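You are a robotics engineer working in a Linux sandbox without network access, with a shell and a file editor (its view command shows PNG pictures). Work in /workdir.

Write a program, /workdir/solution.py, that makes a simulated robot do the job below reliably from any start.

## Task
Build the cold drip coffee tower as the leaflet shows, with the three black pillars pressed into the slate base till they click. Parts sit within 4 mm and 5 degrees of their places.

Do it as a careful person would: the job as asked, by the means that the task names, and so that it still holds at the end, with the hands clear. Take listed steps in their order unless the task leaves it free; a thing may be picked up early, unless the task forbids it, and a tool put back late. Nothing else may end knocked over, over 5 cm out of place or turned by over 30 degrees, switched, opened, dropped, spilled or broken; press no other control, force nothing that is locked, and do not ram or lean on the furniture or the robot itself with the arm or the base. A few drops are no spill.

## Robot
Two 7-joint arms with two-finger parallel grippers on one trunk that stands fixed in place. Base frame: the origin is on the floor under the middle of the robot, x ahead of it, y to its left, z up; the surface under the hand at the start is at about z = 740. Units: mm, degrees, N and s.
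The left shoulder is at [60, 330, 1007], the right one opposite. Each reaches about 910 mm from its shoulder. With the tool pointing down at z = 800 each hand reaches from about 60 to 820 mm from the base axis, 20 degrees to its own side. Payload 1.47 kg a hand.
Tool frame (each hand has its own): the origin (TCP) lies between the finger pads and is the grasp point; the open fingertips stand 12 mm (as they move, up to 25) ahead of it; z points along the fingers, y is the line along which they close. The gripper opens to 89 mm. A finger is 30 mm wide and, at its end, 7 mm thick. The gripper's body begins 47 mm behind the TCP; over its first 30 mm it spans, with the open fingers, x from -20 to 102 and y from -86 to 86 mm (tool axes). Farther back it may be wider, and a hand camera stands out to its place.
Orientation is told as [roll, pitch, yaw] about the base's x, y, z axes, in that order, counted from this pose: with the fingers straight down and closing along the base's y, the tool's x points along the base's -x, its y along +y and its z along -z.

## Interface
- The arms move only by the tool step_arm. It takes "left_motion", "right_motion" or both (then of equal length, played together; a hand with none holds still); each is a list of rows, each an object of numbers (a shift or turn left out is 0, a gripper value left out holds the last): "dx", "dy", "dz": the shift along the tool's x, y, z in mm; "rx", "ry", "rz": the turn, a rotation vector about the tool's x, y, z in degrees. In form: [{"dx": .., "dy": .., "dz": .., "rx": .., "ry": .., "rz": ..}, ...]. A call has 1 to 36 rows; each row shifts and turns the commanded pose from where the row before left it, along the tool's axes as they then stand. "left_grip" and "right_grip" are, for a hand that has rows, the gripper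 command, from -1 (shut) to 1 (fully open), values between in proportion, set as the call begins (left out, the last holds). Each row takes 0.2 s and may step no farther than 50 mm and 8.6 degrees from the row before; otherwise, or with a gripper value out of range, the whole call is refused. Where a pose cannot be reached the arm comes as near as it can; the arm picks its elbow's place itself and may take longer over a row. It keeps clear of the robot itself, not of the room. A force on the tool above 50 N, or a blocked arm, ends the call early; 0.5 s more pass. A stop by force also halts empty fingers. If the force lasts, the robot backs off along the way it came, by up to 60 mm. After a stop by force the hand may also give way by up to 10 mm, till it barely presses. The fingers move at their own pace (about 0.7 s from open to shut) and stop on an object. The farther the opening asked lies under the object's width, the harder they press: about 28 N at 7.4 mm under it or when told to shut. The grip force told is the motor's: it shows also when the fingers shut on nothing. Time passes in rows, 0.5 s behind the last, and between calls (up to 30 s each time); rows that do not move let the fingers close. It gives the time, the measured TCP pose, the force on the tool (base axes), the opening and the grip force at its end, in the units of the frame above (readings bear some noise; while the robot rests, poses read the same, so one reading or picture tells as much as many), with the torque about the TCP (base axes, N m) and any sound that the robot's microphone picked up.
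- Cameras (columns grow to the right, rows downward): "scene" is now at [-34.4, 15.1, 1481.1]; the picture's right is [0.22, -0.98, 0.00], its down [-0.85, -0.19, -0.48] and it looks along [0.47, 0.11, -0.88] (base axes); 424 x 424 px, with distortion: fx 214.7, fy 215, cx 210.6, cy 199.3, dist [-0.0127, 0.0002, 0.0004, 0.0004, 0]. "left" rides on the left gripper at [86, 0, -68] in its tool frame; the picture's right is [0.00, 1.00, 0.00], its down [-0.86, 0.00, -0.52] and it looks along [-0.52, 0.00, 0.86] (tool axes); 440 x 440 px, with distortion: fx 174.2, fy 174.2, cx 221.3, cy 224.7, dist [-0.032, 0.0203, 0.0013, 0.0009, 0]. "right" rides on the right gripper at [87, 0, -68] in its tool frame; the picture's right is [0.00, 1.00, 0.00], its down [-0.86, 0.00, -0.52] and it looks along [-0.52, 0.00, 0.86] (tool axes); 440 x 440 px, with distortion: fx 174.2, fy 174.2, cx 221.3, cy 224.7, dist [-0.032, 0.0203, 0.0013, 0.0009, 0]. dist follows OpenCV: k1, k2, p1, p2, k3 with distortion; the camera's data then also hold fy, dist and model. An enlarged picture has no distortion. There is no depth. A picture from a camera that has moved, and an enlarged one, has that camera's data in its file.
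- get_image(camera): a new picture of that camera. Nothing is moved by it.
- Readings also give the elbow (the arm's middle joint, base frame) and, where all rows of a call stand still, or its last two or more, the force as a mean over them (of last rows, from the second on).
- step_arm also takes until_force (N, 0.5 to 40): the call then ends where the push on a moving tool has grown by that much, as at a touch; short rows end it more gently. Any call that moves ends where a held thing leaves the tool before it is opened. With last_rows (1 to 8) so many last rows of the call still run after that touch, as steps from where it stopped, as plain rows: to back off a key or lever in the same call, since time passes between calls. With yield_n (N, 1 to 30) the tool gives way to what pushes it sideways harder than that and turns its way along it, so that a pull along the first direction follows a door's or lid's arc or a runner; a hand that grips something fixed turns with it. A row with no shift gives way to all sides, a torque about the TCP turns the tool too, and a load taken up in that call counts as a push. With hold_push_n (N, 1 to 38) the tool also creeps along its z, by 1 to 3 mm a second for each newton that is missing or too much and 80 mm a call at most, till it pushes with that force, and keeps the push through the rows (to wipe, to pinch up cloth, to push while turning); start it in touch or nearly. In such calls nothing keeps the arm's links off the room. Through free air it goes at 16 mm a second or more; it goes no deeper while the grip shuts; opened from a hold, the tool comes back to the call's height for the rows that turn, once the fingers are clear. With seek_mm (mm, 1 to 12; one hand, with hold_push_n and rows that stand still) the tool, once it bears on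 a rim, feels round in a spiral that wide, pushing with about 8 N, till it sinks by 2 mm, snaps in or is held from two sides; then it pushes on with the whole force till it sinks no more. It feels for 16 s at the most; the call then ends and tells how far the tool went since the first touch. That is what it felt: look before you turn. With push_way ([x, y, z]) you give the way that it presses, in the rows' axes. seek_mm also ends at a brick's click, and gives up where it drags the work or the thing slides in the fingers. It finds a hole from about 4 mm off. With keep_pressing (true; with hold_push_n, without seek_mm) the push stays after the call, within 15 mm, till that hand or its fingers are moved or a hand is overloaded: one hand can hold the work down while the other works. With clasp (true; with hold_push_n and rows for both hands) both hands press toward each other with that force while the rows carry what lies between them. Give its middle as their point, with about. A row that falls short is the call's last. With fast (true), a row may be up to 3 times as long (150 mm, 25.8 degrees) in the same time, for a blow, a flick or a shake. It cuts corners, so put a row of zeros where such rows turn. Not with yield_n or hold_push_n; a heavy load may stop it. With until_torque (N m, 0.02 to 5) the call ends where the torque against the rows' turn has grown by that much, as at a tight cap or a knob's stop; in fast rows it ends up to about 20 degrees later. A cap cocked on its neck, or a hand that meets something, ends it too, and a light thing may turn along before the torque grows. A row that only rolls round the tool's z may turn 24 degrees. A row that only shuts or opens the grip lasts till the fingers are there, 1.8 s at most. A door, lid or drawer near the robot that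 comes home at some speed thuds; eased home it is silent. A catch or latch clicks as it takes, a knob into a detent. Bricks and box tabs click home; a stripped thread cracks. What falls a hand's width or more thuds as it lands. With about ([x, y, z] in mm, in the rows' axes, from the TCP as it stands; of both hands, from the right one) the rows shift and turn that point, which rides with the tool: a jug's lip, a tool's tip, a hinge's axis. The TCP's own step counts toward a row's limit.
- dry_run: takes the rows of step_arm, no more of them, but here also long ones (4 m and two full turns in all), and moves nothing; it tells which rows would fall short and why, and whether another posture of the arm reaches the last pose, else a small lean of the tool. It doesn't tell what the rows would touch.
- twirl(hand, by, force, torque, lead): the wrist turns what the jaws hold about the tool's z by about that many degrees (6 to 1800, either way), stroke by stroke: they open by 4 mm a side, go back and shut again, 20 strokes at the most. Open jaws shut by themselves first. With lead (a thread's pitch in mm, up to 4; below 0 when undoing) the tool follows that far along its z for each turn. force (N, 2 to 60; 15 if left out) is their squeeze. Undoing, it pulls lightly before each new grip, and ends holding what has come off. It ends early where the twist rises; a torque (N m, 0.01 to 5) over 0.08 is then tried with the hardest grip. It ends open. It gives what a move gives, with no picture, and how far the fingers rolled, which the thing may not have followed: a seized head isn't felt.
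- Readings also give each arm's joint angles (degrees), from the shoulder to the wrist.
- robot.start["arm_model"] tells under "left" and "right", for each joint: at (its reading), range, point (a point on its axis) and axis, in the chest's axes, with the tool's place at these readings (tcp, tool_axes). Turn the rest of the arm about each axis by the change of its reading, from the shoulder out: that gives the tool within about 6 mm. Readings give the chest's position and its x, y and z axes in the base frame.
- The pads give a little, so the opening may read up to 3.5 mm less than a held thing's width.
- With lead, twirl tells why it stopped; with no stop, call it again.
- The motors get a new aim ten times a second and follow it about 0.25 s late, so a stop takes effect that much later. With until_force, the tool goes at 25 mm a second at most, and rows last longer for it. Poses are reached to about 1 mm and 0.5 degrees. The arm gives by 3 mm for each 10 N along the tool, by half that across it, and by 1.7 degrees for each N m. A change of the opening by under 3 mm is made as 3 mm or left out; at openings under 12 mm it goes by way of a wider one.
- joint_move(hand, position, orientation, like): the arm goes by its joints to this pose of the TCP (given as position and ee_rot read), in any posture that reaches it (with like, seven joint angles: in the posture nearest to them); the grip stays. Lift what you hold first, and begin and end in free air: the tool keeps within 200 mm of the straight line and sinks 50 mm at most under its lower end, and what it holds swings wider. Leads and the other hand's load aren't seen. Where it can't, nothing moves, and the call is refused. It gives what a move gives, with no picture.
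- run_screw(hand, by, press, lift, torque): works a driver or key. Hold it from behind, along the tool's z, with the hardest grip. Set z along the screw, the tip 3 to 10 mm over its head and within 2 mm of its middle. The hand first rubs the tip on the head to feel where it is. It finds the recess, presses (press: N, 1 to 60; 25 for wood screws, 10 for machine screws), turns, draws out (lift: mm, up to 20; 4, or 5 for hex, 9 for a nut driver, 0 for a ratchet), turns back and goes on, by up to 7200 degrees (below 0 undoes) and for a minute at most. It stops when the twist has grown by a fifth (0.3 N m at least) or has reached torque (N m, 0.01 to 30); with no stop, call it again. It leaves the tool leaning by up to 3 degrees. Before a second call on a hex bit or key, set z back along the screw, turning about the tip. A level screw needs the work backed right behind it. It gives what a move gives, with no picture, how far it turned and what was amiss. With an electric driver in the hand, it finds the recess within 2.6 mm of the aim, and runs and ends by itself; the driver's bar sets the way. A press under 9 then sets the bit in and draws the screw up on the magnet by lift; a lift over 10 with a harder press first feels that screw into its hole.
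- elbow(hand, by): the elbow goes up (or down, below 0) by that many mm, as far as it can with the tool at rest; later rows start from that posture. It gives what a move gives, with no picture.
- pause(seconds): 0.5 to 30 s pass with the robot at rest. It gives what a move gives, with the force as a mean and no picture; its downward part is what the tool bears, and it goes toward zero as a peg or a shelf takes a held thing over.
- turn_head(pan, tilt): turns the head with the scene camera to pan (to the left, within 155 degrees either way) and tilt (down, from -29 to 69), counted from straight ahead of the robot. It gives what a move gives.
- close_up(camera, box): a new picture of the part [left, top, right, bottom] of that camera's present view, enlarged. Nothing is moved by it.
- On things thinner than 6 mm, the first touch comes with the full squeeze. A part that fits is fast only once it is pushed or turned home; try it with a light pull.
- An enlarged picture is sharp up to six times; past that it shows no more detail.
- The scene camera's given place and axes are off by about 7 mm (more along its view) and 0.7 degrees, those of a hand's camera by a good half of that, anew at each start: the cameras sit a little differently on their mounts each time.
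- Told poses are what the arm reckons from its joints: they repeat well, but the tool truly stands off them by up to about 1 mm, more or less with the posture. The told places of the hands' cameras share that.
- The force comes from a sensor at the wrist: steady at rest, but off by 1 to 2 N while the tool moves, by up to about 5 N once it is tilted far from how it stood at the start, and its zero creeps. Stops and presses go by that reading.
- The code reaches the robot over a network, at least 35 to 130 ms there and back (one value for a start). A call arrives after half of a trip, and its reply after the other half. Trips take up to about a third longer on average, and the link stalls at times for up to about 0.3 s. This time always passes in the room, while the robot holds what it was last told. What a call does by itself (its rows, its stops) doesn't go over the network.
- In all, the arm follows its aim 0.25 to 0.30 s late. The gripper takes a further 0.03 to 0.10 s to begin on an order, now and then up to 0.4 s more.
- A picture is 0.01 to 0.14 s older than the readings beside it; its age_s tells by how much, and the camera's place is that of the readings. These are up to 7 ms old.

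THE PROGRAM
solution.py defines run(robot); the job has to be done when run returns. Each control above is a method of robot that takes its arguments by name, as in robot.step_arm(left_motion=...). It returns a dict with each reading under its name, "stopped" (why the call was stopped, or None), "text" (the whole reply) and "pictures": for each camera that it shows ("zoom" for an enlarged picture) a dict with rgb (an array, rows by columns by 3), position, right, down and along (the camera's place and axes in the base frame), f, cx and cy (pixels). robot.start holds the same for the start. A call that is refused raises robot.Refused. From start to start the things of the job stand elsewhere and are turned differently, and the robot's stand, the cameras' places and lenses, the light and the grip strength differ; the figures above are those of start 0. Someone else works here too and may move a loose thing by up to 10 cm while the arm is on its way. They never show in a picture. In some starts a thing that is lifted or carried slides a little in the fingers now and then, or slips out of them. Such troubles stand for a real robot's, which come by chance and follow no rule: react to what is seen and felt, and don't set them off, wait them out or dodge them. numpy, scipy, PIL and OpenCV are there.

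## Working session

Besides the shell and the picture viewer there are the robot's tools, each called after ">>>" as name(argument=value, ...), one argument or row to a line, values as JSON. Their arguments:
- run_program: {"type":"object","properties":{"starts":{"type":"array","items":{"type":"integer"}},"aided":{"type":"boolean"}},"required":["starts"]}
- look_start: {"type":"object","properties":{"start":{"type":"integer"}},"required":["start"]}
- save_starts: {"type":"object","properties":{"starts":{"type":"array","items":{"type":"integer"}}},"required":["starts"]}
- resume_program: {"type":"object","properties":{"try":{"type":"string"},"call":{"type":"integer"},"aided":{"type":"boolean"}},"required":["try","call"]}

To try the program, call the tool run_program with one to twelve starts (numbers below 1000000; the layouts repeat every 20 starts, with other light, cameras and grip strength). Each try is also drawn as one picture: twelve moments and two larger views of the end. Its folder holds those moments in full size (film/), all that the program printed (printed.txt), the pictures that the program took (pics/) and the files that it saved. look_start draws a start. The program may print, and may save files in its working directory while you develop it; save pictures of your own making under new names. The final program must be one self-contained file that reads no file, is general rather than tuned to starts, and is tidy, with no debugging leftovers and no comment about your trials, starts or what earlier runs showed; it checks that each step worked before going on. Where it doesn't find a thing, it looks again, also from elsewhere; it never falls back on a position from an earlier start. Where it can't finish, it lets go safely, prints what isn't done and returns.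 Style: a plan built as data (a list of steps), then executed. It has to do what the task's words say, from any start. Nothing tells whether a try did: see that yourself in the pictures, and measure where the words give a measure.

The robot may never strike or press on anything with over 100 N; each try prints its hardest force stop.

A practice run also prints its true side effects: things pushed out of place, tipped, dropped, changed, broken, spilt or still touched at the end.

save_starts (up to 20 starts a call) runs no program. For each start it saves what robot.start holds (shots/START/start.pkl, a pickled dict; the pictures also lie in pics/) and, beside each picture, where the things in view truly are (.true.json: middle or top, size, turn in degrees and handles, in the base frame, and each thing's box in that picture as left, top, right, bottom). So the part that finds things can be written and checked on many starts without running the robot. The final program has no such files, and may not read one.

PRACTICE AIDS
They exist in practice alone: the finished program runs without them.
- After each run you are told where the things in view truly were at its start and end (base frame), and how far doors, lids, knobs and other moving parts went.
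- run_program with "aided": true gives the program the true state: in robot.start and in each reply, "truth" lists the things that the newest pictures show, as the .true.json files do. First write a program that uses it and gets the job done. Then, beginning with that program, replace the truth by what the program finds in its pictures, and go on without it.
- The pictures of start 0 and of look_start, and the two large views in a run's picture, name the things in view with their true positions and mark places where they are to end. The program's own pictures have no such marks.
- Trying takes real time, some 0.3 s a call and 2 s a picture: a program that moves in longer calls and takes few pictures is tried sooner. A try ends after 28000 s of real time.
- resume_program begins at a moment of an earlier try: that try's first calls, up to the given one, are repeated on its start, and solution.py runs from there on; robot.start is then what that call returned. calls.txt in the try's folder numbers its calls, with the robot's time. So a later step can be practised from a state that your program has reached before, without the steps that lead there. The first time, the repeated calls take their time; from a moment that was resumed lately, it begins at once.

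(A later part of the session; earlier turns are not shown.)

```bash
cd /workdir && cat src/a_head.py src/b_shapes.py
```

```text
"""Builds the cold drip coffee tower with two arms. Lengths are in mm, angles in degrees, forces in N."""
from dataclasses import dataclass, replace
from functools import cached_property, lru_cache
from itertools import pairwise, product

import cv2
import numpy as np
from scipy.ndimage import map_coordinates
from scipy.optimize import least_squares
from scipy.spatial.transform import Rotation


class Failure(Exception):
    """Something did not work out; the step it belongs to may be tried again."""


class Gone(Failure):
    """A thing is nowhere on the table, so it is no use trying again."""


# ---------------------------------------------------------------- poses (4 x 4 matrices)

def shift(x=0.0, y=0.0, z=0.0):
    pose = np.eye(4)
    pose[:3, 3] = x, y, z
    return pose


def turn(x=0.0, y=0.0, z=0.0):
    """The pose that turns by a rotation vector."""
    pose = np.eye(4)
    pose[:3, :3] = Rotation.from_rotvec([x, y, z], degrees=True).as_matrix()
    return pose


def raised(pose, by):
    return shift(z=by) @ pose


def displacements(changes):
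    """A pose for each row of three shifts and a rotation vector."""
    poses = np.tile(np.eye(4), (len(changes), 1, 1))
    poses[:, :3, 3], poses[:, :3, :3] = changes[:, :3], Rotation.from_rotvec(changes[:, 3:], degrees=True).as_matrix()
    return poses


def inverse(pose):
    return np.linalg.inv(pose)


def apply(pose, points):
    """The points as one pose, or each of a stack of poses, carries them."""
    points = np.asarray(points, float)
    origin = pose[..., :3, 3] if points.ndim == 1 else pose[..., None, :3, 3]
    return points @ np.swapaxes(pose[..., :3, :3], -1, -2) + origin


def rotation_vector(pose):
    return Rotation.from_matrix(pose[..., :3, :3]).as_rotvec(degrees=True)


def length(vectors):
    return np.linalg.norm(vectors, axis=-1)


def unit(vectors):
    return vectors / np.maximum(length(vectors)[..., None], 1e-9)


def distance(a, b):
    return float(length(a[:3, 3] - b[:3, 3]))


def bearing(vectors):
    return np.degrees(np.arctan2(vectors[..., 1], vectors[..., 0]))


def wrapped(angle):
    return (angle + 180) % 360 - 180


def tilt(pose):
    return np.degrees(np.arccos(np.clip(pose[..., 2, 2], -1, 1)))


def is_upside_down(pose):
    return tilt(pose) > 160


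def upright(pose):
    """The pose with its place and yaw, but without its tilt."""
    return shift(*pose[:3, 3]) @ turn(z=bearing(pose[:3, 0]))


def blend(a, b, share):
    """The pose at a share of the straight way from a to b."""
    pose = a @ turn(*rotation_vector(inverse(a) @ b) * share)
    pose[:3, 3] = a[:3, 3] + (b[:3, 3] - a[:3, 3]) * share
    return pose


FINGERS_DOWN = turn(y=180)


def tool_turn(heading, lean):
    """Fingers down with the camera on the side of the heading, then leant so that they point that way."""
    return turn(z=heading + 180) @ turn(y=lean) @ FINGERS_DOWN


def heading_of(tools):
    """Where the camera's side of the hand points once the fingers are swung straight down."""
    return np.degrees(np.arctan2(tools[..., 1, 0] + tools[..., 0, 1], tools[..., 0, 0] - tools[..., 1, 1]))
# ---------------------------------------------------------------- what the things are like

TABLE = 740.0


@dataclass(frozen=True)
class Solid:
    """An upright prism with round corners; without straight sides it is a cylinder."""
    low: float
    high: float
    radius: float
    colour: str = ""
    straight: tuple = (0.0, 0.0)
    centre: tuple = (0.0, 0.0)
    bevel: float = 0.0

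    def shifted(self, x, y, z):
        return replace(self, low=self.low + z, high=self.high + z, centre=(self.centre[0] + x, self.centre[1] + y))

    def side_distance(self, points):
        """How far the points lie outside of the outline, seen from above."""
        over = np.abs(points[..., :2] - self.centre) - self.straight
        return length(np.maximum(over, 0)) + np.minimum(over.max(-1), 0) - self.radius

    def outline(self, z, density, inset=0.0):
        """Evenly spaced points all round at a height, with the outline's direction at each."""
        angles = np.linspace(0, 2 * np.pi, 1441)
        outward = np.stack([np.cos(angles + 1e-6), np.sin(angles + 1e-6)], 1)
        ring = self.centre + np.sign(outward) * self.straight + (self.radius - inset) * outward
        along = np.r_[0, np.cumsum(length(np.diff(ring, axis=0)))]
        count = int(density * np.sqrt(along[-1]))
        at = (np.arange(count) + 0.5) / count * along[-1]
        points, ahead = (np.stack([np.interp(s, along, ring[:, 0]), np.interp(s, along, ring[:, 1]),
                                   np.full(count, float(z))], 1) for s in (at, at + 0.01))
        return points, unit(ahead - points)

    def hides(self, points, eye):
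        """Which of the points it hides from the eye."""
        middle = np.array([*self.centre, (self.low + self.high - self.bevel) / 2])
        half = np.array([*np.add(self.straight, self.radius), (self.high - self.bevel - self.low) / 2]) - 0.2
        start, ray = points - middle, eye - points + 1e-9
        one, other = (-half - start) / ray, (half - start) / ray
        enters = np.maximum(np.minimum(one, other).max(-1), 0)
        leaves = np.minimum(np.maximum(one, other).min(-1), 1)
        nearest = np.clip(-(start * ray)[..., :2].sum(-1) / (ray * ray)[..., :2].sum(-1), enters, leaves)
        return (enters < leaves) & (self.side_distance(points + nearest[..., None] * ray) < -0.15)


def block(x, y, z, colour="", radius=0.0):
    """The solid that spans three ranges."""
    return Solid(*z, radius, colour, ((x[1] - x[0]) / 2 - radius, (y[1] - y[0]) / 2 - radius),
                 (sum(x) / 2, sum(y) / 2))


def circle(z, radius, centre=(0.0, 0.0)):
    return Solid(z, z, radius, centre=centre)


@dataclass(frozen=True)
class Kind:
    """A kind of thing. `marks` are outlines that show on it besides the edges of its solids. The fingertips go to
    `grip`, where it is `width` thick, opened wider by `room`. It enters its seat with the point at height `foot`,
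    lies `packed` over the table in its holder, and may rest tilted by about `wobble`."""
    name: str
    solids: tuple
    marks: tuple = ()
    width: float = 0.0
    grip: tuple = (0.0, 0.0, 0.0)
    room: float = 24.0
    foot: float = 0.0
    packed: float = 8.0
    wobble: float = 1.0
    flank_step: float = 3.0

    @cached_property
    def round(self):
        return not any(any(solid.straight) for solid in self.solids)

    @cached_property
    def height(self):
        return max(solid.high for solid in self.solids)

    @cached_property
    def overlap(self):
        """How much of its height lies between the fingers."""
        return self.height - self.grip[2]

    @cached_property
    def radius(self):
        return max(solid.radius + length(np.abs(solid.centre) + solid.straight) for solid in self.solids)

    @cached_property
    def skin(self):
        """Points on its surface."""
        return np.vstack([solid.outline(z, 1.8)[0] for solid in self.solids
                          for z in np.linspace(solid.low, solid.high, 2 + int(solid.high - solid.low) // 20)])

    @cached_property
    def edges(self):
        """Points on its edges, with the edge's direction at each."""
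        outlines = [(mark, mark.high, 0) for mark in self.marks]
        for solid in self.solids:
            outlines += [(solid, solid.low, 0), (solid, solid.high - solid.bevel, 0)]
            outlines += [(solid, solid.high, solid.bevel)] * (solid.bevel > 0)
        return [np.vstack(each) for each in zip(*(solid.outline(z, 3.5, inset) for solid, z, inset in outlines))]

    @cached_property
    def paint(self):
        """Points on each coloured solid, with their colour."""
        paint = []
        for solid in self.solids:
            slim = self.round and solid.radius <= 12
            for z in np.arange(solid.high - 2, solid.low, -20) if solid.colour in COLOURS else ():
                paint.append((solid.colour, solid.outline(z if slim else solid.high - solid.bevel, 0.6, 2)[0]))
        return paint

    def contours(self, eyes, every):
        """For each place of an eye: points on the edges and flanks, their directions, and which of them face it."""
        points, directions = (np.tile(each, (len(eyes), 1, 1)) for each in self.edges)
        for solid in self.solids:
            heights = np.arange(solid.low + 1.5, solid.high - solid.bevel - 1, self.flank_step)
            if self.round and len(heights) * self.flank_step > 6:
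                aside = np.arccos(np.minimum(solid.radius / length(eyes[:, :2]), 1))
                angles = np.radians(bearing(eyes))[:, None] + aside[:, None] * np.repeat([1, -1], len(heights))
                flanks = np.stack(np.broadcast_arrays(solid.radius * np.cos(angles), solid.radius * np.sin(angles),
                                                      np.tile(heights, 2)), -1)
                points = np.hstack([points, flanks])
                directions = np.hstack([directions, np.broadcast_to([0.0, 0.0, 1.0], flanks.shape)])
        return points[:, ::every], directions[:, ::every], ~self.hides(points[:, ::every], eyes[:, None])

    def hides(self, points, eye):
        hidden = np.zeros(points.shape[:-1], bool)
        for solid in self.solids:
            if solid.colour not in CLEAR:
                hidden |= solid.hides(points, eye)
        return hidden


# The logarithms of red / green, blue / green and green, and how much each of them may vary.
COLOURS = {
    "bamboo": ((0.16, -0.34, 5.1), (0.09, 0.11, 0.4)),
    "black": ((0.15, -0.30, 2.9), (0.30, 0.40, 0.6)),
    "blue": ((-0.28, 0.14, 4.3), (0.18, 0.20, 0.6)),
    "brass": ((0.36, -0.80, 4.5), (0.18, 0.28, 0.8)),
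    "grounds": ((0.28, -0.16, 3.5), (0.14, 0.16, 0.4)),
    "slate": ((-0.03, 0.07, 4.2), (0.09, 0.10, 0.6)),
    "teal": ((-0.20, -0.17, 4.3), (0.25, 0.18, 0.7)),
    "walnut": ((0.38, -0.25, 4.2), (0.12, 0.15, 0.6)),
    "white": ((0.02, -0.03, 5.3), (0.09, 0.10, 0.5)),
}
CLEAR = ("air", "glass", "teal", "blue")
PILLAR_SPOTS = ((-62.0, -22.0), (62.0, -22.0), (0.0, 56.0))

BASE = Kind("slate base",
            (block((-85, 85), (-65, 80), (0, 24), "slate", 4), Solid(24, 30, 34, "brass")),
            (circle(30, 31), block((-30.2, 30.2), (-57.3, -45.2), (24, 24.3)),
             *(circle(24, 5.3, spot) for spot in PILLAR_SPOTS)),
            packed=0, wobble=0.1)
DECK = Kind("walnut deck",
            (block((-77, 77), (-40, 71), (0, 10), "walnut", 10),),
            (circle(10, 20.7), *(circle(10, 5.8, spot) for spot in PILLAR_SPOTS)),
            width=50, grip=(0, 46, 1), room=16, packed=20, wobble=0.5)
BLACK_PILLAR = Kind("black pillar",
                    (Solid(0, 12, 5, "brass"), Solid(12, 107, 8.9, "black", bevel=0.4),
                     Solid(107, 130, 5, "brass", bevel=2)),
                    width=18, grip=(0, 0, 72), packed=10)
BRASS_PILLAR = Kind("brass pillar",
                    (Solid(0, 85, 9, "brass", bevel=0.5), Solid(85, 99, 5, "brass", bevel=2.2)),
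                    width=18, grip=(0, 0, 42))
BEAKER = Kind("glass beaker",
              (Solid(0, 61.5, 29, "glass"), Solid(61.5, 67.5, 29.5, "teal")),
              (circle(4, 27), circle(68, 27), *(circle(z, 29.2) for z in (21, 34, 47))),
              width=58, grip=(0, 0, 44), room=20)
CUP = Kind("grounds cup",
           (Solid(0, 22, 20, "grounds"), Solid(22, 27, 27, "brass"), Solid(27, 67, 24, "glass"),
            Solid(27, 50, 21.4, "grounds")),
           (circle(67, 22),),
           width=48, grip=(0, 0, 44), room=20, packed=24)
SCREEN = Kind("drip screen",
              (Solid(0, 3, 20.5, "white"), Solid(3, 26, 6, "white", bevel=2)),
              width=12, grip=(0, 0, 16), wobble=4)
TANK = Kind("water tank",
            (Solid(0, 14, 5, "brass"), Solid(14, 34, 20, "blue"), Solid(34, 96, 30, "blue")),
            (circle(37.5, 27.6), circle(96, 28)),
            width=60, grip=(0, 0, 70), room=20, foot=25, packed=12)
LID = Kind("tank lid",
           (Solid(0, 7, 27, "walnut"), Solid(7, 13, 30, "walnut", bevel=2), Solid(13, 31, 8, "brass", bevel=3)),
           width=16, grip=(0, 0, 17), wobble=4)
PILLARS = (BLACK_PILLAR, BRASS_PILLAR)

BOARD = block((-160, 160), (-125, 125), (0, 8), "bamboo", 12)
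PEG_BOARD = Kind("bamboo peg board", (BOARD, block((-24, 150), (-118, -50), (8, 46), "bamboo")))
RACK_BOARD = Kind("bamboo rack board", (BOARD,))
HOLDER = Kind("pillar holder", (Solid(0, 13, 11, "air"),))
CLUTTER = Kind("parts not yet made out", (block((-175, 175), (-140, 140), (0, 140), "air"),))
LEAFLET = Kind("leaflet", (block((0, 297), (-210, 210), (-3, 0), "white"),))
LEAFLET_LEAN = turn(y=-62)
LEAFLET_STAND = Kind("leaflet on its stand",
                     tuple(block((15 * n - 12, 300), (-225, 225), (0, 30 * n + 30), "air") for n in range(9)))
TABLE_TOP = Kind("table", (block((0, 2000), (-2000, 2000), (-30, 0)),))
KITS = {RACK_BOARD: (BLACK_PILLAR,) * 3 + (DECK,) * 2,
        PEG_BOARD: (BRASS_PILLAR,) * 3 + (CUP, TANK, LID, SCREEN, BEAKER)}


@dataclass(eq=False)
class Thing:
    kind: Kind
    pose: np.ndarray

    def point(self, z):
        return apply(self.pose, (0, 0, z))

    @property
    def fallen(self):
        return self.kind.round and tilt(self.pose) > 35

    @property
    def middle(self):
        return self.point(self.kind.height / 2)

    def with_riders(self, riders):
        """Its kind together with the flat ones among the things that it bears."""
        solids, marks = list(self.kind.solids), list(self.kind.marks)
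        for rider in riders:
            x, y, z = apply(inverse(self.pose), rider.point(0))
            if not rider.kind.round:
                solids += [solid.shifted(x, y, z) for solid in rider.kind.solids]
                marks += [mark.shifted(x, y, z) for mark in rider.kind.marks]
        return replace(self.kind, solids=tuple(solids), marks=tuple(marks))

    def shadows(self):
        """Upright prisms that cover the thing from above, each with the pose of its frame."""
        for solid in self.kind.solids:
            if any(solid.straight):
                top = apply(self.pose, solid.outline(solid.high, 1)[0])[:, 2].max()
                frame = upright(self.pose)
                yield frame, Solid(0, top - frame[2, 3], solid.radius, "", solid.straight, solid.centre)
            else:
                a, b = self.point(solid.low), self.point(solid.high)
                top = abs(b - a)[2] / 2 + solid.radius * length(self.pose[:2, 2])
                yield (shift(*(a + b) / 2) @ turn(z=bearing(b - a)),
                       Solid(0, top, solid.radius, "", (length((b - a)[:2]) / 2, 0)))


def gaps(points, things, within):
    """For each prism near the points: how far they are beside it, and how far above it."""
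    flat = points.reshape(-1, 3)
    low, high = flat.min(0), flat.max(0)
    for thing in things:
        for frame, solid in thing.shadows():
            if solid.side_distance(apply(inverse(frame), (low + high) / 2)) < length((high - low)[:2]) / 2 + within:
                local = apply(inverse(frame), flat).reshape(points.shape)
                yield solid.side_distance(local), local[..., 2] - solid.high


def clearance(points, things, most=100.0):
    """The least room round each set of points as it comes straight down to where it is."""
    least = np.full(len(points), most)
    for beside, above in gaps(points, things, most):
        least = np.minimum(least, np.maximum(beside, above).min(-1))
    return least


def lift_needed(points, things, margin):
    """How far each set of points has to rise to pass over the things."""
    lift = np.zeros(len(points))
    for beside, above in gaps(points, things, margin):
        lift = np.maximum(lift, np.where(beside < margin, margin - above, 0).max(-1))
    return lift


# ---------------------------------------------------------------- what the hand is like

def fingertip(opening):
    """How far the fingertips stand ahead of the TCP."""
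    return float(np.sqrt(55 ** 2 - max(opening / 2 - 9, 0) ** 2) - 30)


@lru_cache
def hand_blocks(opening):
    tip, inner = fingertip(opening), opening / 2
    finger = [((-15, 15), (inner, inner + 7), (tip - 42, tip)),
              ((-8, 8), (inner, inner + 13), (tip - 45, tip - 9)),
              ((-16, 16), (inner, inner + 24), (tip - 58, tip - 34)),
              ((-16, 16), (inner, inner + 48), (tip - 90, tip - 56))]
    mirrored = [(x, (-y[1], -y[0]), z) for x, y, z in finger]
    body = [((-22, 22), (-48, 48), (-80, -47)), ((-37, 37), (-52, 52), (-150, -75)),
            ((-58, -30), (-20, 20), (-120, -80)), ((-48, 48), (-48, 48), (-200, -140))]
    camera = [((30, 104), (-25, 25), (-110, -52))]
    return tuple(block(*spans) for spans in finger + mirrored + body + camera)


@lru_cache
def hand_skin(opening):
    """Points on the hand's edges and front faces, in the tool's frame."""
    points = []
    for solid in hand_blocks(opening):
        spacing = 7 if solid.high > -25 else 14
        spans = [(c - s, c + s) for c, s in zip(solid.centre, solid.straight)] + [(solid.low, solid.high)]
        grid = np.array(list(product(*(np.linspace(a, b, 2 + int((b - a) / spacing)) for a, b in spans))))
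        on_face = np.isclose(grid[..., None], spans).any(-1)
        points.append(grid[(on_face.sum(1) > 1) | np.isclose(grid[:, 2], solid.high)])
    return np.vstack(points)


def grasp_pose(kind, spin, lean, higher=0.0):
    """The tool's pose in a part's frame. A leaning hand takes the part near its fingers' lower corner."""
    toward_corner = max(0.0, 15 - 4 / np.sin(np.radians(max(abs(lean), 1)))) * np.sign(lean)
    return raised(shift(*kind.grip), higher) @ tool_turn(spin, lean) @ shift(toward_corner, 0, -fingertip(kind.width))


def side_grasp(kind, spin, lean, height, reach):
    """The tool's pose in a round part's frame to hold it from the side. The fingers `reach` past its axis."""
    beyond_axis = min(kind.radius - 2.5, reach) - 15 * abs(np.cos(np.radians(lean)))
    depth = beyond_axis / abs(np.sin(np.radians(lean))) - fingertip(2 * kind.radius)
    return shift(z=height) @ tool_turn(spin, lean) @ shift(z=depth)


def is_sideways(grasp):
    return tilt(grasp) < 125


def jaw_width(kind, grasp):
    return 2 * kind.radius if is_sideways(grasp) else kind.width


def jaw_opening(kind, grasp):
    return round(jaw_width(kind, grasp) + (14 if is_sideways(grasp) else kind.room))


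def room_between_hands(kind, given, grasps):
    """For each grasp, the least room to a hand that holds the part, as the one comes and the other leaves."""
    giver = hand_skin(jaw_opening(kind, given))
    poses = (given, shift(z=-35) @ given, given @ shift(z=-50))
    points = apply(inverse(grasps), np.vstack([apply(pose, giver) for pose in poses]))
    heights = points[..., 2]
    return np.min([np.maximum(solid.side_distance(points), np.maximum(solid.low - heights, heights - solid.high))
                   for solid in hand_blocks(jaw_opening(kind, grasps[0]))], axis=(0, 2))
```

```bash
cd /workdir && cat src/c_arm.py src/f_scene.py src/h_plan.py
```

```text
# ---------------------------------------------------------------- an arm

STILL = {"dz": 0.0}
SLIDE = 14.0


class Arm:
    """One arm: its readings, a model of its joints, and its moves. `aim` is the pose that it was last told,
    `load` the thing in its hand, `hold` that thing's pose in the tool's frame, `gripped` the opening that goes with it,
    and `source` the tool's pose for putting it back."""

    def __init__(self, robot, side):
        self.robot, self.side = robot, side
        model, chest = robot.start["arm_model"][side], np.array(robot.start["chest position"])
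        self.model_joints, self.limits = np.array(model["at"]), np.array(model["range"])
        self.pivots, self.axes = np.array(model["point"]) + chest, unit(np.array(model["axis"]))
        self.model_pose = shift(*(model["tcp"] + chest))
        self.model_pose[:3, :3] = Rotation.from_matrix(np.transpose(model["tool_axes"])).as_matrix()
        self.shoulder = self.pivots[0]
        self.inward = -np.sign(self.shoulder[1])
        self.load = self.hold = self.gripped = self.source = None
        self.clicked = False
        self.read(robot.start)
        self.aim = self.pose
        self.camera = Camera(robot, self)

    def read(self, reply):
        def value(name):
            return np.array(reply[f"{self.side}_{name}"], float)

        self.pose = shift(*value("position"))
        self.pose[:3, :3] = Rotation.from_euler("xyz", value("ee_rot"), degrees=True).as_matrix() @ FINGERS_DOWN[:3, :3]
        self.joints, self.opening = value("joint angles"), float(value("opening"))
        self.force = value("ft_force")
        self.clicked |= "snap" in reply.get("text", "")
        if self.load:
            self.load.pose = self.pose @ self.hold
        return reply

    def step(self, rows, **options):
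        return self.read(self.robot.step_arm(**{f"{self.side}_motion": rows}, **options))

    def forward(self, joints):
        """The tool's poses, and the joints' pivots and axes, for a stack of joint angles."""
        carried = np.tile(np.eye(4), (len(joints), 1, 1))
        pivots, axes = [], []
        for pivot, axis, angles in zip(self.pivots, self.axes, (joints - self.model_joints).T):
            pivots.append(apply(carried, pivot))
            axes.append(carried[:, :3, :3] @ axis)
            carried[:, :3, :3] = carried[:, :3, :3] @ Rotation.from_rotvec(np.outer(angles, axis), True).as_matrix()
            carried[:, :3, 3] = pivots[-1] - carried[:, :3, :3] @ pivot
        return carried @ self.model_pose, np.stack(pivots, 1), np.stack(axes, 1)

    def postures(self, poses):
        """Joint angles with the elbow up for a stack of poses, the joints' pivots, and how awkward each posture is."""
        joints = np.tile([0.0, 20, 0, 90, 0, 90, 0], (len(poses), 1))
        joints[:, 0] = bearing(poses[:, :3, 3] - self.shoulder) * self.axes[0, 2]
        joints[:, 6] = self.twist(poses) * -np.sign(self.axes[6] @ self.model_pose[:3, 2])
        free = [0, 1, 3, 4, 5, 6]
        for _ in range(25):
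            reached, pivots, axes = self.forward(joints)
            error = np.hstack([(poses[:, :3, 3] - reached[:, :3, 3]) / 300,
                               np.radians(rotation_vector(poses @ inverse(reached)))])
            effect = np.concatenate([np.cross(axes, reached[:, None, :3, 3] - pivots) / 300, axes], 2)[:, free]
            change = np.linalg.solve(effect @ effect.swapaxes(1, 2) + 1e-3 * np.eye(6), effect @ error[..., None])
            joints[:, free] += np.clip(np.degrees(change[..., 0]), -15, 15)
        spare = np.minimum(joints - self.limits[:, 0], self.limits[:, 1] - joints).min(1)
        stretch = length(pivots[:, 5] - self.shoulder)
        strain = (np.maximum(stretch - 590, 0) / 20) ** 2 + (np.maximum(40 - spare, 0) / 15) ** 2
        strain += (np.maximum(40 - joints[:, 5], 0) / 12) ** 2 + (joints[:, 4] / 45) ** 2
        strain[(length(error) > 0.003) | (spare < 2) | (stretch > 640) | (poses[:, 0, 3] < 240)] = np.inf
        return joints, pivots, strain

    def twist(self, poses):
        """How far the camera's side of the hand is turned from pointing away from the shoulder."""
        return wrapped(heading_of(poses) - bearing(poses[..., :3, 3] - self.shoulder))

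    def facing_out(self, place, lean):
        return shift(*place) @ tool_turn(bearing(place - self.shoulder), lean)

    def straight_way(self, goal):
        """Poses from the aim to the goal; the hand turns the way round that its last joint allows."""
        start = self.aim
        outward = bearing(np.array([start, goal])[:, :3, 3] - self.shoulder)
        yaw = self.twist(goal) - self.twist(start) + outward[1] - outward[0]
        unturned = shift(*goal[:3, 3]) @ turn(z=-yaw) @ shift(*-goal[:3, 3]) @ goal
        way = []
        for share in np.linspace(0, 1, 2 + int(distance(start, goal) / 15 + abs(yaw) / 6)):
            pose = blend(start, unturned, share)
            pose[:3, :3] = turn(z=yaw * share)[:3, :3] @ pose[:3, :3]
            way.append(pose)
        return np.array(way)

    def rows(self, poses, pace):
        """Rows from the aim through the poses, none longer than the pace."""
        poses = [self.aim, *poses]
        spans = [max(distance(a, b) / pace, length(rotation_vector(inverse(a) @ b)) / min(pace, 8), 1e-6)
                 for a, b in pairwise(poses)]
        rows_to = np.cumsum([0, *spans])
        places = np.interp(np.linspace(0, rows_to[-1], int(rows_to[-1]) + 2), rows_to, np.arange(len(poses)))
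        legs = np.minimum(places.astype(int), len(poses) - 2)
        way = [blend(poses[leg], poses[leg + 1], place - leg) for leg, place in zip(legs, places)]
        steps = [inverse(a) @ b for a, b in pairwise(way)]
        return [dict(zip(("dx", "dy", "dz", "rx", "ry", "rz"), map(float, (*step[:3, 3], *rotation_vector(step)))))
                for step in steps]

    def move(self, *poses, pace=30.0, **options):
        """Goes through the poses, and tells what stopped the move, if anything did."""
        rows = self.rows(poses, pace) + [STILL]
        for part in np.array_split(rows, -(-len(rows) // 36)):
            reply = self.step(list(part), **options)
            stopped = reply["stopped"] or ("out of reach" if "out of reach" in reply["text"] else None)
            if stopped:
                break
        self.aim = self.pose if stopped else poses[-1]
        if self.load and self.opening < self.gripped - 4:
            raise Failure(f"the {self.load.kind.name} has slipped")
        return stopped

    def go(self, *poses, pace=30.0, **options):
        """A move through free air. After a push the arm's own aim may differ from ours, so a miss is made up for."""
        stopped = self.move(*poses, pace=pace, **options)
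        if not stopped and distance(self.pose, poses[-1]) > 2.5:
            self.aim = self.pose
            stopped = self.move(poses[-1], pace=5, **options)
        if distance(self.pose, poses[-1]) > 4:
            self.aim = self.pose
            raise Failure(f"the {self.side} arm did not get through ({stopped or 'it fell short'})")

    def correction(self, wanted, gain=1.0):
        """The aim that makes up for how far the tool stands off the wanted pose."""
        return self.aim @ blend(np.eye(4), inverse(self.pose) @ wanted, gain)

    def settle(self, wanted, point):
        """Brings a point that rides with the tool over its wanted place, as nearly as the arm's coarse steps allow."""
        for _ in range(3):
            error = (apply(wanted, point) - apply(self.pose, point))[:2]
            if length(error) < 0.6:
                return
            self.move(shift(*0.8 * error) @ self.aim, pace=4)

    @property
    def foot(self):
        """The point with which the load enters its seat, in the tool's frame."""
        return apply(self.hold, (0, 0, self.load.kind.foot))

    def gap(self, pose):
        return self.pose[2, 3] - pose[2, 3]

    def push(self, seated, force):
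        """Presses the load down till it clicks or the force is reached, and keeps it upright as the arm bends."""
        line = shift(*(apply(self.pose, self.foot) - apply(seated, self.foot))[:2]) @ seated
        while self.force[2] < force and self.gap(line) > -4 and not self.clicked:
            if self.move(raised(self.correction(raised(line, self.gap(line)), 0.7), -2), pace=6):
                return
        if self.clicked:
            self.move(raised(self.correction(raised(line, self.gap(line)), 0.7), -2.5), pace=6)

    def seek(self):
        """Feels round for a hole under the load."""
        reply = self.step([STILL] * 5, hold_push_n=6, seek_mm=4, push_way=(-self.aim[2, :3]).tolist())
        if not reply["stopped"]:
            self.move(raised(self.aim, 5), pace=3)
        self.aim = self.pose

    def rest(self):
        self.read(self.robot.pause(seconds=1))

    def grip(self, opening):
        self.step([STILL], **{f"{self.side}_grip": float(np.clip(opening / 44.5 - 1, -1, 1))})

    def release(self):
        kind, self.load = self.load.kind, None
        self.grip(jaw_opening(kind, self.hold))

    def swing_to(self, pose):
        """Goes by the joints to the elbow-up posture of a pose in free air."""
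        turned = Rotation.from_matrix((pose @ FINGERS_DOWN)[:3, :3]).as_euler("xyz", degrees=True)
        self.read(self.robot.joint_move(hand=self.side, position=pose[:3, 3].tolist(), orientation=turned.tolist(),
                                        like=self.postures(pose[None])[0][0].tolist()))
        self.aim = pose

    def load_space(self):
        """Points on the load as it was last seen, and as it would be after sliding down in the fingers."""
        return np.vstack([apply(raised(self.load.pose, -slide), self.load.kind.skin) for slide in (0, SLIDE)])

    def skin(self):
        """Points round the hand and what it holds, in the tool's frame."""
        points = hand_skin(round(self.opening))
        return np.vstack([points, apply(inverse(self.pose), self.load_space())]) if self.load else points
# ---------------------------------------------------------------- what is where

SURE = 0.33


class Scene:
    """The things on the table, as far as the pictures have told. `tower` holds the parts in place, by their steps."""

    def __init__(self):
        self.table, self.base = Thing(TABLE_TOP, shift(z=TABLE)), None
        self.boards, self.parts, self.fixtures, self.tower = [], [], [], {}

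    def besides(self, *left_out):
        things = [self.table, self.base, *self.boards, *self.parts, *self.fixtures]
        return [thing for thing in things if thing not in left_out]

    def board_of(self, arm):
        return min(self.boards, key=lambda board: arm.inward * board.pose[1, 3])

    def ground(self, points, *left_out):
        """The height of the topmost flat thing at each point."""
        flat = [thing for thing in self.besides(*left_out) if not thing.kind.round and thing not in self.fixtures]
        return TABLE + lift_needed((points * (1, 1, 0) + (0, 0, TABLE))[:, None], flat, 0)

    # -- the first survey

    def find_furniture(self, views):
        """Finds the two boards, the base between them, and the leaflet behind them."""
        def on_table(kind, guesses, aside, askew, needed=SURE):
            match = Search(kind, views, (aside, aside, 1, 0, 0, askew)).run(*guesses)
            if match.share < needed:
                raise Failure(f"the {kind.name} is not to be seen")
            return upright(raised(match.pose, TABLE - match.pose[2, 3]))

        def wood(pose):
            points = grid(raised(pose, 30), (140, 100), 10)[:, :3, 3]
            return max(view.colour_match(view.project(points), "walnut", 0).mean() for view in views)

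        places, plates = grid(shift(560, 0, TABLE), (250, 600), 16), []
        for _ in KITS:
            plates.append(on_table(RACK_BOARD, turned(places, range(0, 180, 6)), 4, 1.5))
            places = places[BOARD.side_distance(apply(inverse(plates[-1]), places[:, :3, 3])) > 240]
        between = shift(*np.mean(plates, 0)[:3, 3])
        base = on_table(BASE, turned(grid(between, (200, 160), 10), range(0, 360, 10)), 2.5, 2.5, needed=0.25)
        behind = turned(grid(shift(280) @ between, (130, 250), 16), range(-30, 31, 3))
        leaflet = on_table(LEAFLET, behind @ LEAFLET_LEAN, 4, 0.8)
        self.base, self.parts = Thing(BASE, base), []
        self.boards = [Thing(kind, pose) for kind, pose in zip((PEG_BOARD, RACK_BOARD), sorted(plates, key=wood))]
        self.fixtures = [Thing(LEAFLET_STAND, leaflet), *(Thing(CLUTTER, pose) for pose in plates)]

    def calibrate(self, views):
        """Works out how a camera sits on its hand, and where the base is, from several views of the base."""
        camera, points = views[0].camera, BASE.solids[0].outline(24, 0.5)[0]

        def misses(change):
            camera.error, moved = displacements(change.reshape(2, 6))
            placed = apply(guess @ moved, points)
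            errors = np.ravel([(view.project(placed) - pixels) / view.focal * distance(view.pose, guess)
                               for view, pixels in shown])
            return np.r_[errors.real, errors.imag, change / (4, 4, 4, 0.5, 0.5, 0.5, 50, 50, 0.5, 0.1, 0.1, 20)]

        for slack, needed in (((8, 8, 4, 0.4, 0.4, 1.5), 2), ((3, 3, 2, 0.4, 0.4, 1), 3)):
            guess = self.base.pose
            matches = [Search(BASE, [view], slack).run(guess) for view in views]
            shown = [(view, view.project(apply(match.pose, points)))
                     for view, match in zip(views, matches) if match.share > 0.55]
            if len(shown) < needed:
                raise Failure("the base is not where it seemed to be")
            camera.error, moved = displacements(least_squares(misses, np.zeros(12), loss="soft_l1").x.reshape(2, 6))
            self.base.pose = guess @ moved

    def find_kit(self, board, views):
        """Finds the parts that come on a board."""
        match = Search(RACK_BOARD, views, (5, 5, 0, 0, 0, 1)).run(board.pose)
        found = []
        for kind in KITS[board.kind]:
            places = grid(raised(board.pose, kind.packed), *(((230, 195), 6) if kind.round else ((130, 90), 10)))
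            guesses = self.vacant(kind, places if kind.round else turned(places, range(0, 360, 10)), found)
            best = self.best_of(kind, views, guesses, 1.5 * kind.wobble, found)
            if best.share < SURE or best.colour < 0.12:
                raise Failure(f"a {kind.name} is not to be seen")
            found.append(Thing(kind, best.pose))
        self.fixtures = [thing for thing in self.fixtures if distance(thing.pose, board.pose) > 1]
        self.fixtures += [Thing(HOLDER, upright(part.pose)) for part in found if part.kind in PILLARS]
        board.pose = match.pose if match.share > SURE else board.pose
        for part in found:
            if part.kind is CUP and apply(inverse(board.pose), part.middle)[1] > 0:
                board.pose = board.pose @ turn(z=180)
        self.parts += found
        for part in found:
            self.bring_to_rest(part)

    # -- searching

    def vacant(self, kind, poses, parts):
        """The poses at which a thing would not stand inside one of the parts."""
        middles = apply(poses, (0, 0, kind.height / 2))
        free = np.ones(len(poses), bool)
        for part in parts:
            if part.kind.round == kind.round:
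                free &= length((middles - part.middle)[:, :2]) > min(kind.radius, part.kind.radius, 50) + 10
        return poses[free]

    def best_of(self, kind, views, guesses, wobble, others):
        """What the views bear out best near a grid of guesses."""
        aside = 1.5 if kind.round else 2.5
        return Search(kind, views, (aside, aside, 1.5 + wobble / 4, wobble, wobble, 3), others).run(*guesses)

    def bring_to_rest(self, thing):
        """A thing that seems all but upright, on the ground or in its holder, is taken to be just so."""
        levels = np.array([TABLE + thing.kind.packed, *self.ground(thing.middle[None], thing)])
        level = levels[(np.abs(levels - thing.pose[2, 3]) + (0, 1.5)).argmin()]
        if tilt(thing.pose) < 2 + thing.kind.wobble / 2 and abs(level - thing.pose[2, 3]) < 4:
            thing.pose = upright(shift(*thing.middle[:2], level) @ turn(z=bearing(thing.pose[:3, 0])))

    def best_lying(self, kind, views, guesses, others):
        """A round thing on its side is found by its flanks; its ends then tell which way round it lies."""
        rough = self.best_of(replace(kind, flank_step=kind.radius / 11), views, guesses, 7, others).pose
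        ways = product((rough, rough @ shift(z=kind.height) @ turn(y=180)), range(-36, 37, 4))
        return Search(kind, views, (1,) * 6, others).run(*(way @ shift(z=along) for way, along in ways))

    def sightings(self, thing, views, centre, span, hints):
        """Where a thing that was moved or has fallen may be, the likeliest first: round a centre, below its last
        place, or in a hinted pose. The base is looked for together with the tower, which hides much of it."""
        def resting(lean, levels):
            leaning = turn(y=lean) @ shift(z=-kind.height / 2)
            places[:, 2, 3] = levels - apply(leaning, kind.skin)[:, 2].min()
            return turned(places, range(0, 360, 12) if lean % 180 or not kind.round else (0,)) @ leaning

        riders = list(self.tower.values()) if thing is self.base else []
        kind, others = thing.with_riders(riders) if riders else thing.kind, self.besides(thing, *riders)
        parts = [part for part in self.parts if part in others]
        for view in views:
            view.leave_out(parts)
        places = grid(shift(*centre), (span, span), 6 if kind.round else 10)
        if thing is self.base:
            return [self.best_of(kind, views, resting(0, TABLE), kind.wobble, others)]
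        ground = self.ground(places[:, :3, 3], thing)
        choices = [resting(lean, ground) for lean in ((0, 30, 130, 180) if kind.round else (0,))]
        choices = [self.vacant(kind, guesses, parts) for guesses in (resting(0, TABLE + kind.packed), *choices)]
        choices.append(np.vstack([grid(shift(z=-fall), (12, 12), 6) for fall in range(0, 160, 8)]) @ thing.pose)
        matches = [self.best_of(kind, views, guesses, 7, others) for guesses in (*choices, hints) if len(guesses)]
        matches += [self.best_lying(kind, views, resting(lean, ground), others) for lean in (60, 90) if kind.round]
        return sorted(matches, key=lambda match: -match.share * min(match.seen / 200, 1) - match.colour / 2)

    # -- close looks

    def measure(self, arm, things):
        """Refines the things' poses from a close picture. Returns those that do not show where they should."""
        view, missing = arm.camera.look_at(*things), []
        for thing in things:
            slack = (3, 3, 0.7, thing.kind.wobble, thing.kind.wobble, 1)
            match = Search(thing.kind, [view], slack, self.besides(thing)).run(thing.pose)
            if match.share > SURE:
                thing.pose = match.pose
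            elif match.seen > 25 or len(things) == 1:
                missing.append(thing)
        return missing

    def measure_load(self, arm):
        """Finds how the load sits in the fingers: it may have slid or swung between them."""
        def near(pose, slack=(2.5, 0.8, 1.5, 0.5, 2.5, 0.5)):
            return Search(load.kind, [view], slack, pivot=inverse(pose) @ pads).run(pose)

        load, view = arm.load, arm.camera.look(arm.load_space())
        pads = arm.pose @ shift(z=fingertip(arm.opening) - 12)
        match = near(load.pose)
        slides = np.arange(0, load.kind.overlap, 7)
        others = [near(raised(load.pose, -slide), (3, 0.8, 3, 1.5, 8, 0.5)) for slide in slides]
        other = near(near(max(others, key=lambda other: other.share).pose).pose)
        match, arm.gripped = other if other.share > match.share + 0.04 else match, arm.opening
        if match.share > SURE:
            load.pose, hold = match.pose, inverse(arm.pose) @ match.pose
            arm.source, arm.hold = arm.source @ arm.hold @ inverse(hold), hold
# ---------------------------------------------------------------- the plan, in the leaflet's order

@dataclass(frozen=True, eq=False)
class Step:
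    """A part goes `depth` deep into its `seat`, given in the frame of the parts that it goes `onto`, or of the base."""
    name: str
    kind: Kind
    onto: tuple
    seat: tuple
    depth: float
    click: bool = False

    @property
    def spot(self):
        """Where the part belongs on the base, seen from above."""
        return self.onto[0].spot if len(self.onto) == 1 else self.seat[:2]


ORDINALS = ("first", "second", "third")
PLAN = [
    Step("beaker", BEAKER, (), (0, 0, 24), 6),
    *(black := [Step(f"{ordinal} black pillar", BLACK_PILLAR, (), (*spot, 12), 12, click=True)
                for ordinal, spot in zip(ORDINALS, PILLAR_SPOTS)]),
    lower_deck := Step("lower deck", DECK, black, (0, 0, 107), 23),
    cup := Step("grounds cup", CUP, [lower_deck], (0, 0, -12), 22),
    Step("drip screen", SCREEN, [cup], (0, 0, 50), 17),
    *(brass := [Step(f"{ordinal} brass pillar", BRASS_PILLAR, [below], (0, 0, 117), 13)
                for ordinal, below in zip(ORDINALS, black)]),
    upper_deck := Step("upper deck", DECK, brass, (0, 0, 85), 14),
    tank := Step("water tank", TANK, [upper_deck], (0, 0, -24), 9),
    Step("lid", LID, [tank], (0, 0, 89), 7),
]


def run(robot):
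    builder = Builder(robot)
    try:
        builder.look_round()
        builder.build(PLAN)
    except (Failure, robot.Refused) as failure:
        print(f"Gave up: {failure}. Not done: {', '.join(step.name for step in builder.undone(PLAN))}.")
    try:
        if builder.scene.base:
            builder.withdraw()
    except (Failure, robot.Refused) as failure:
        print(f"The hands could not be taken clear: {failure}.")
```

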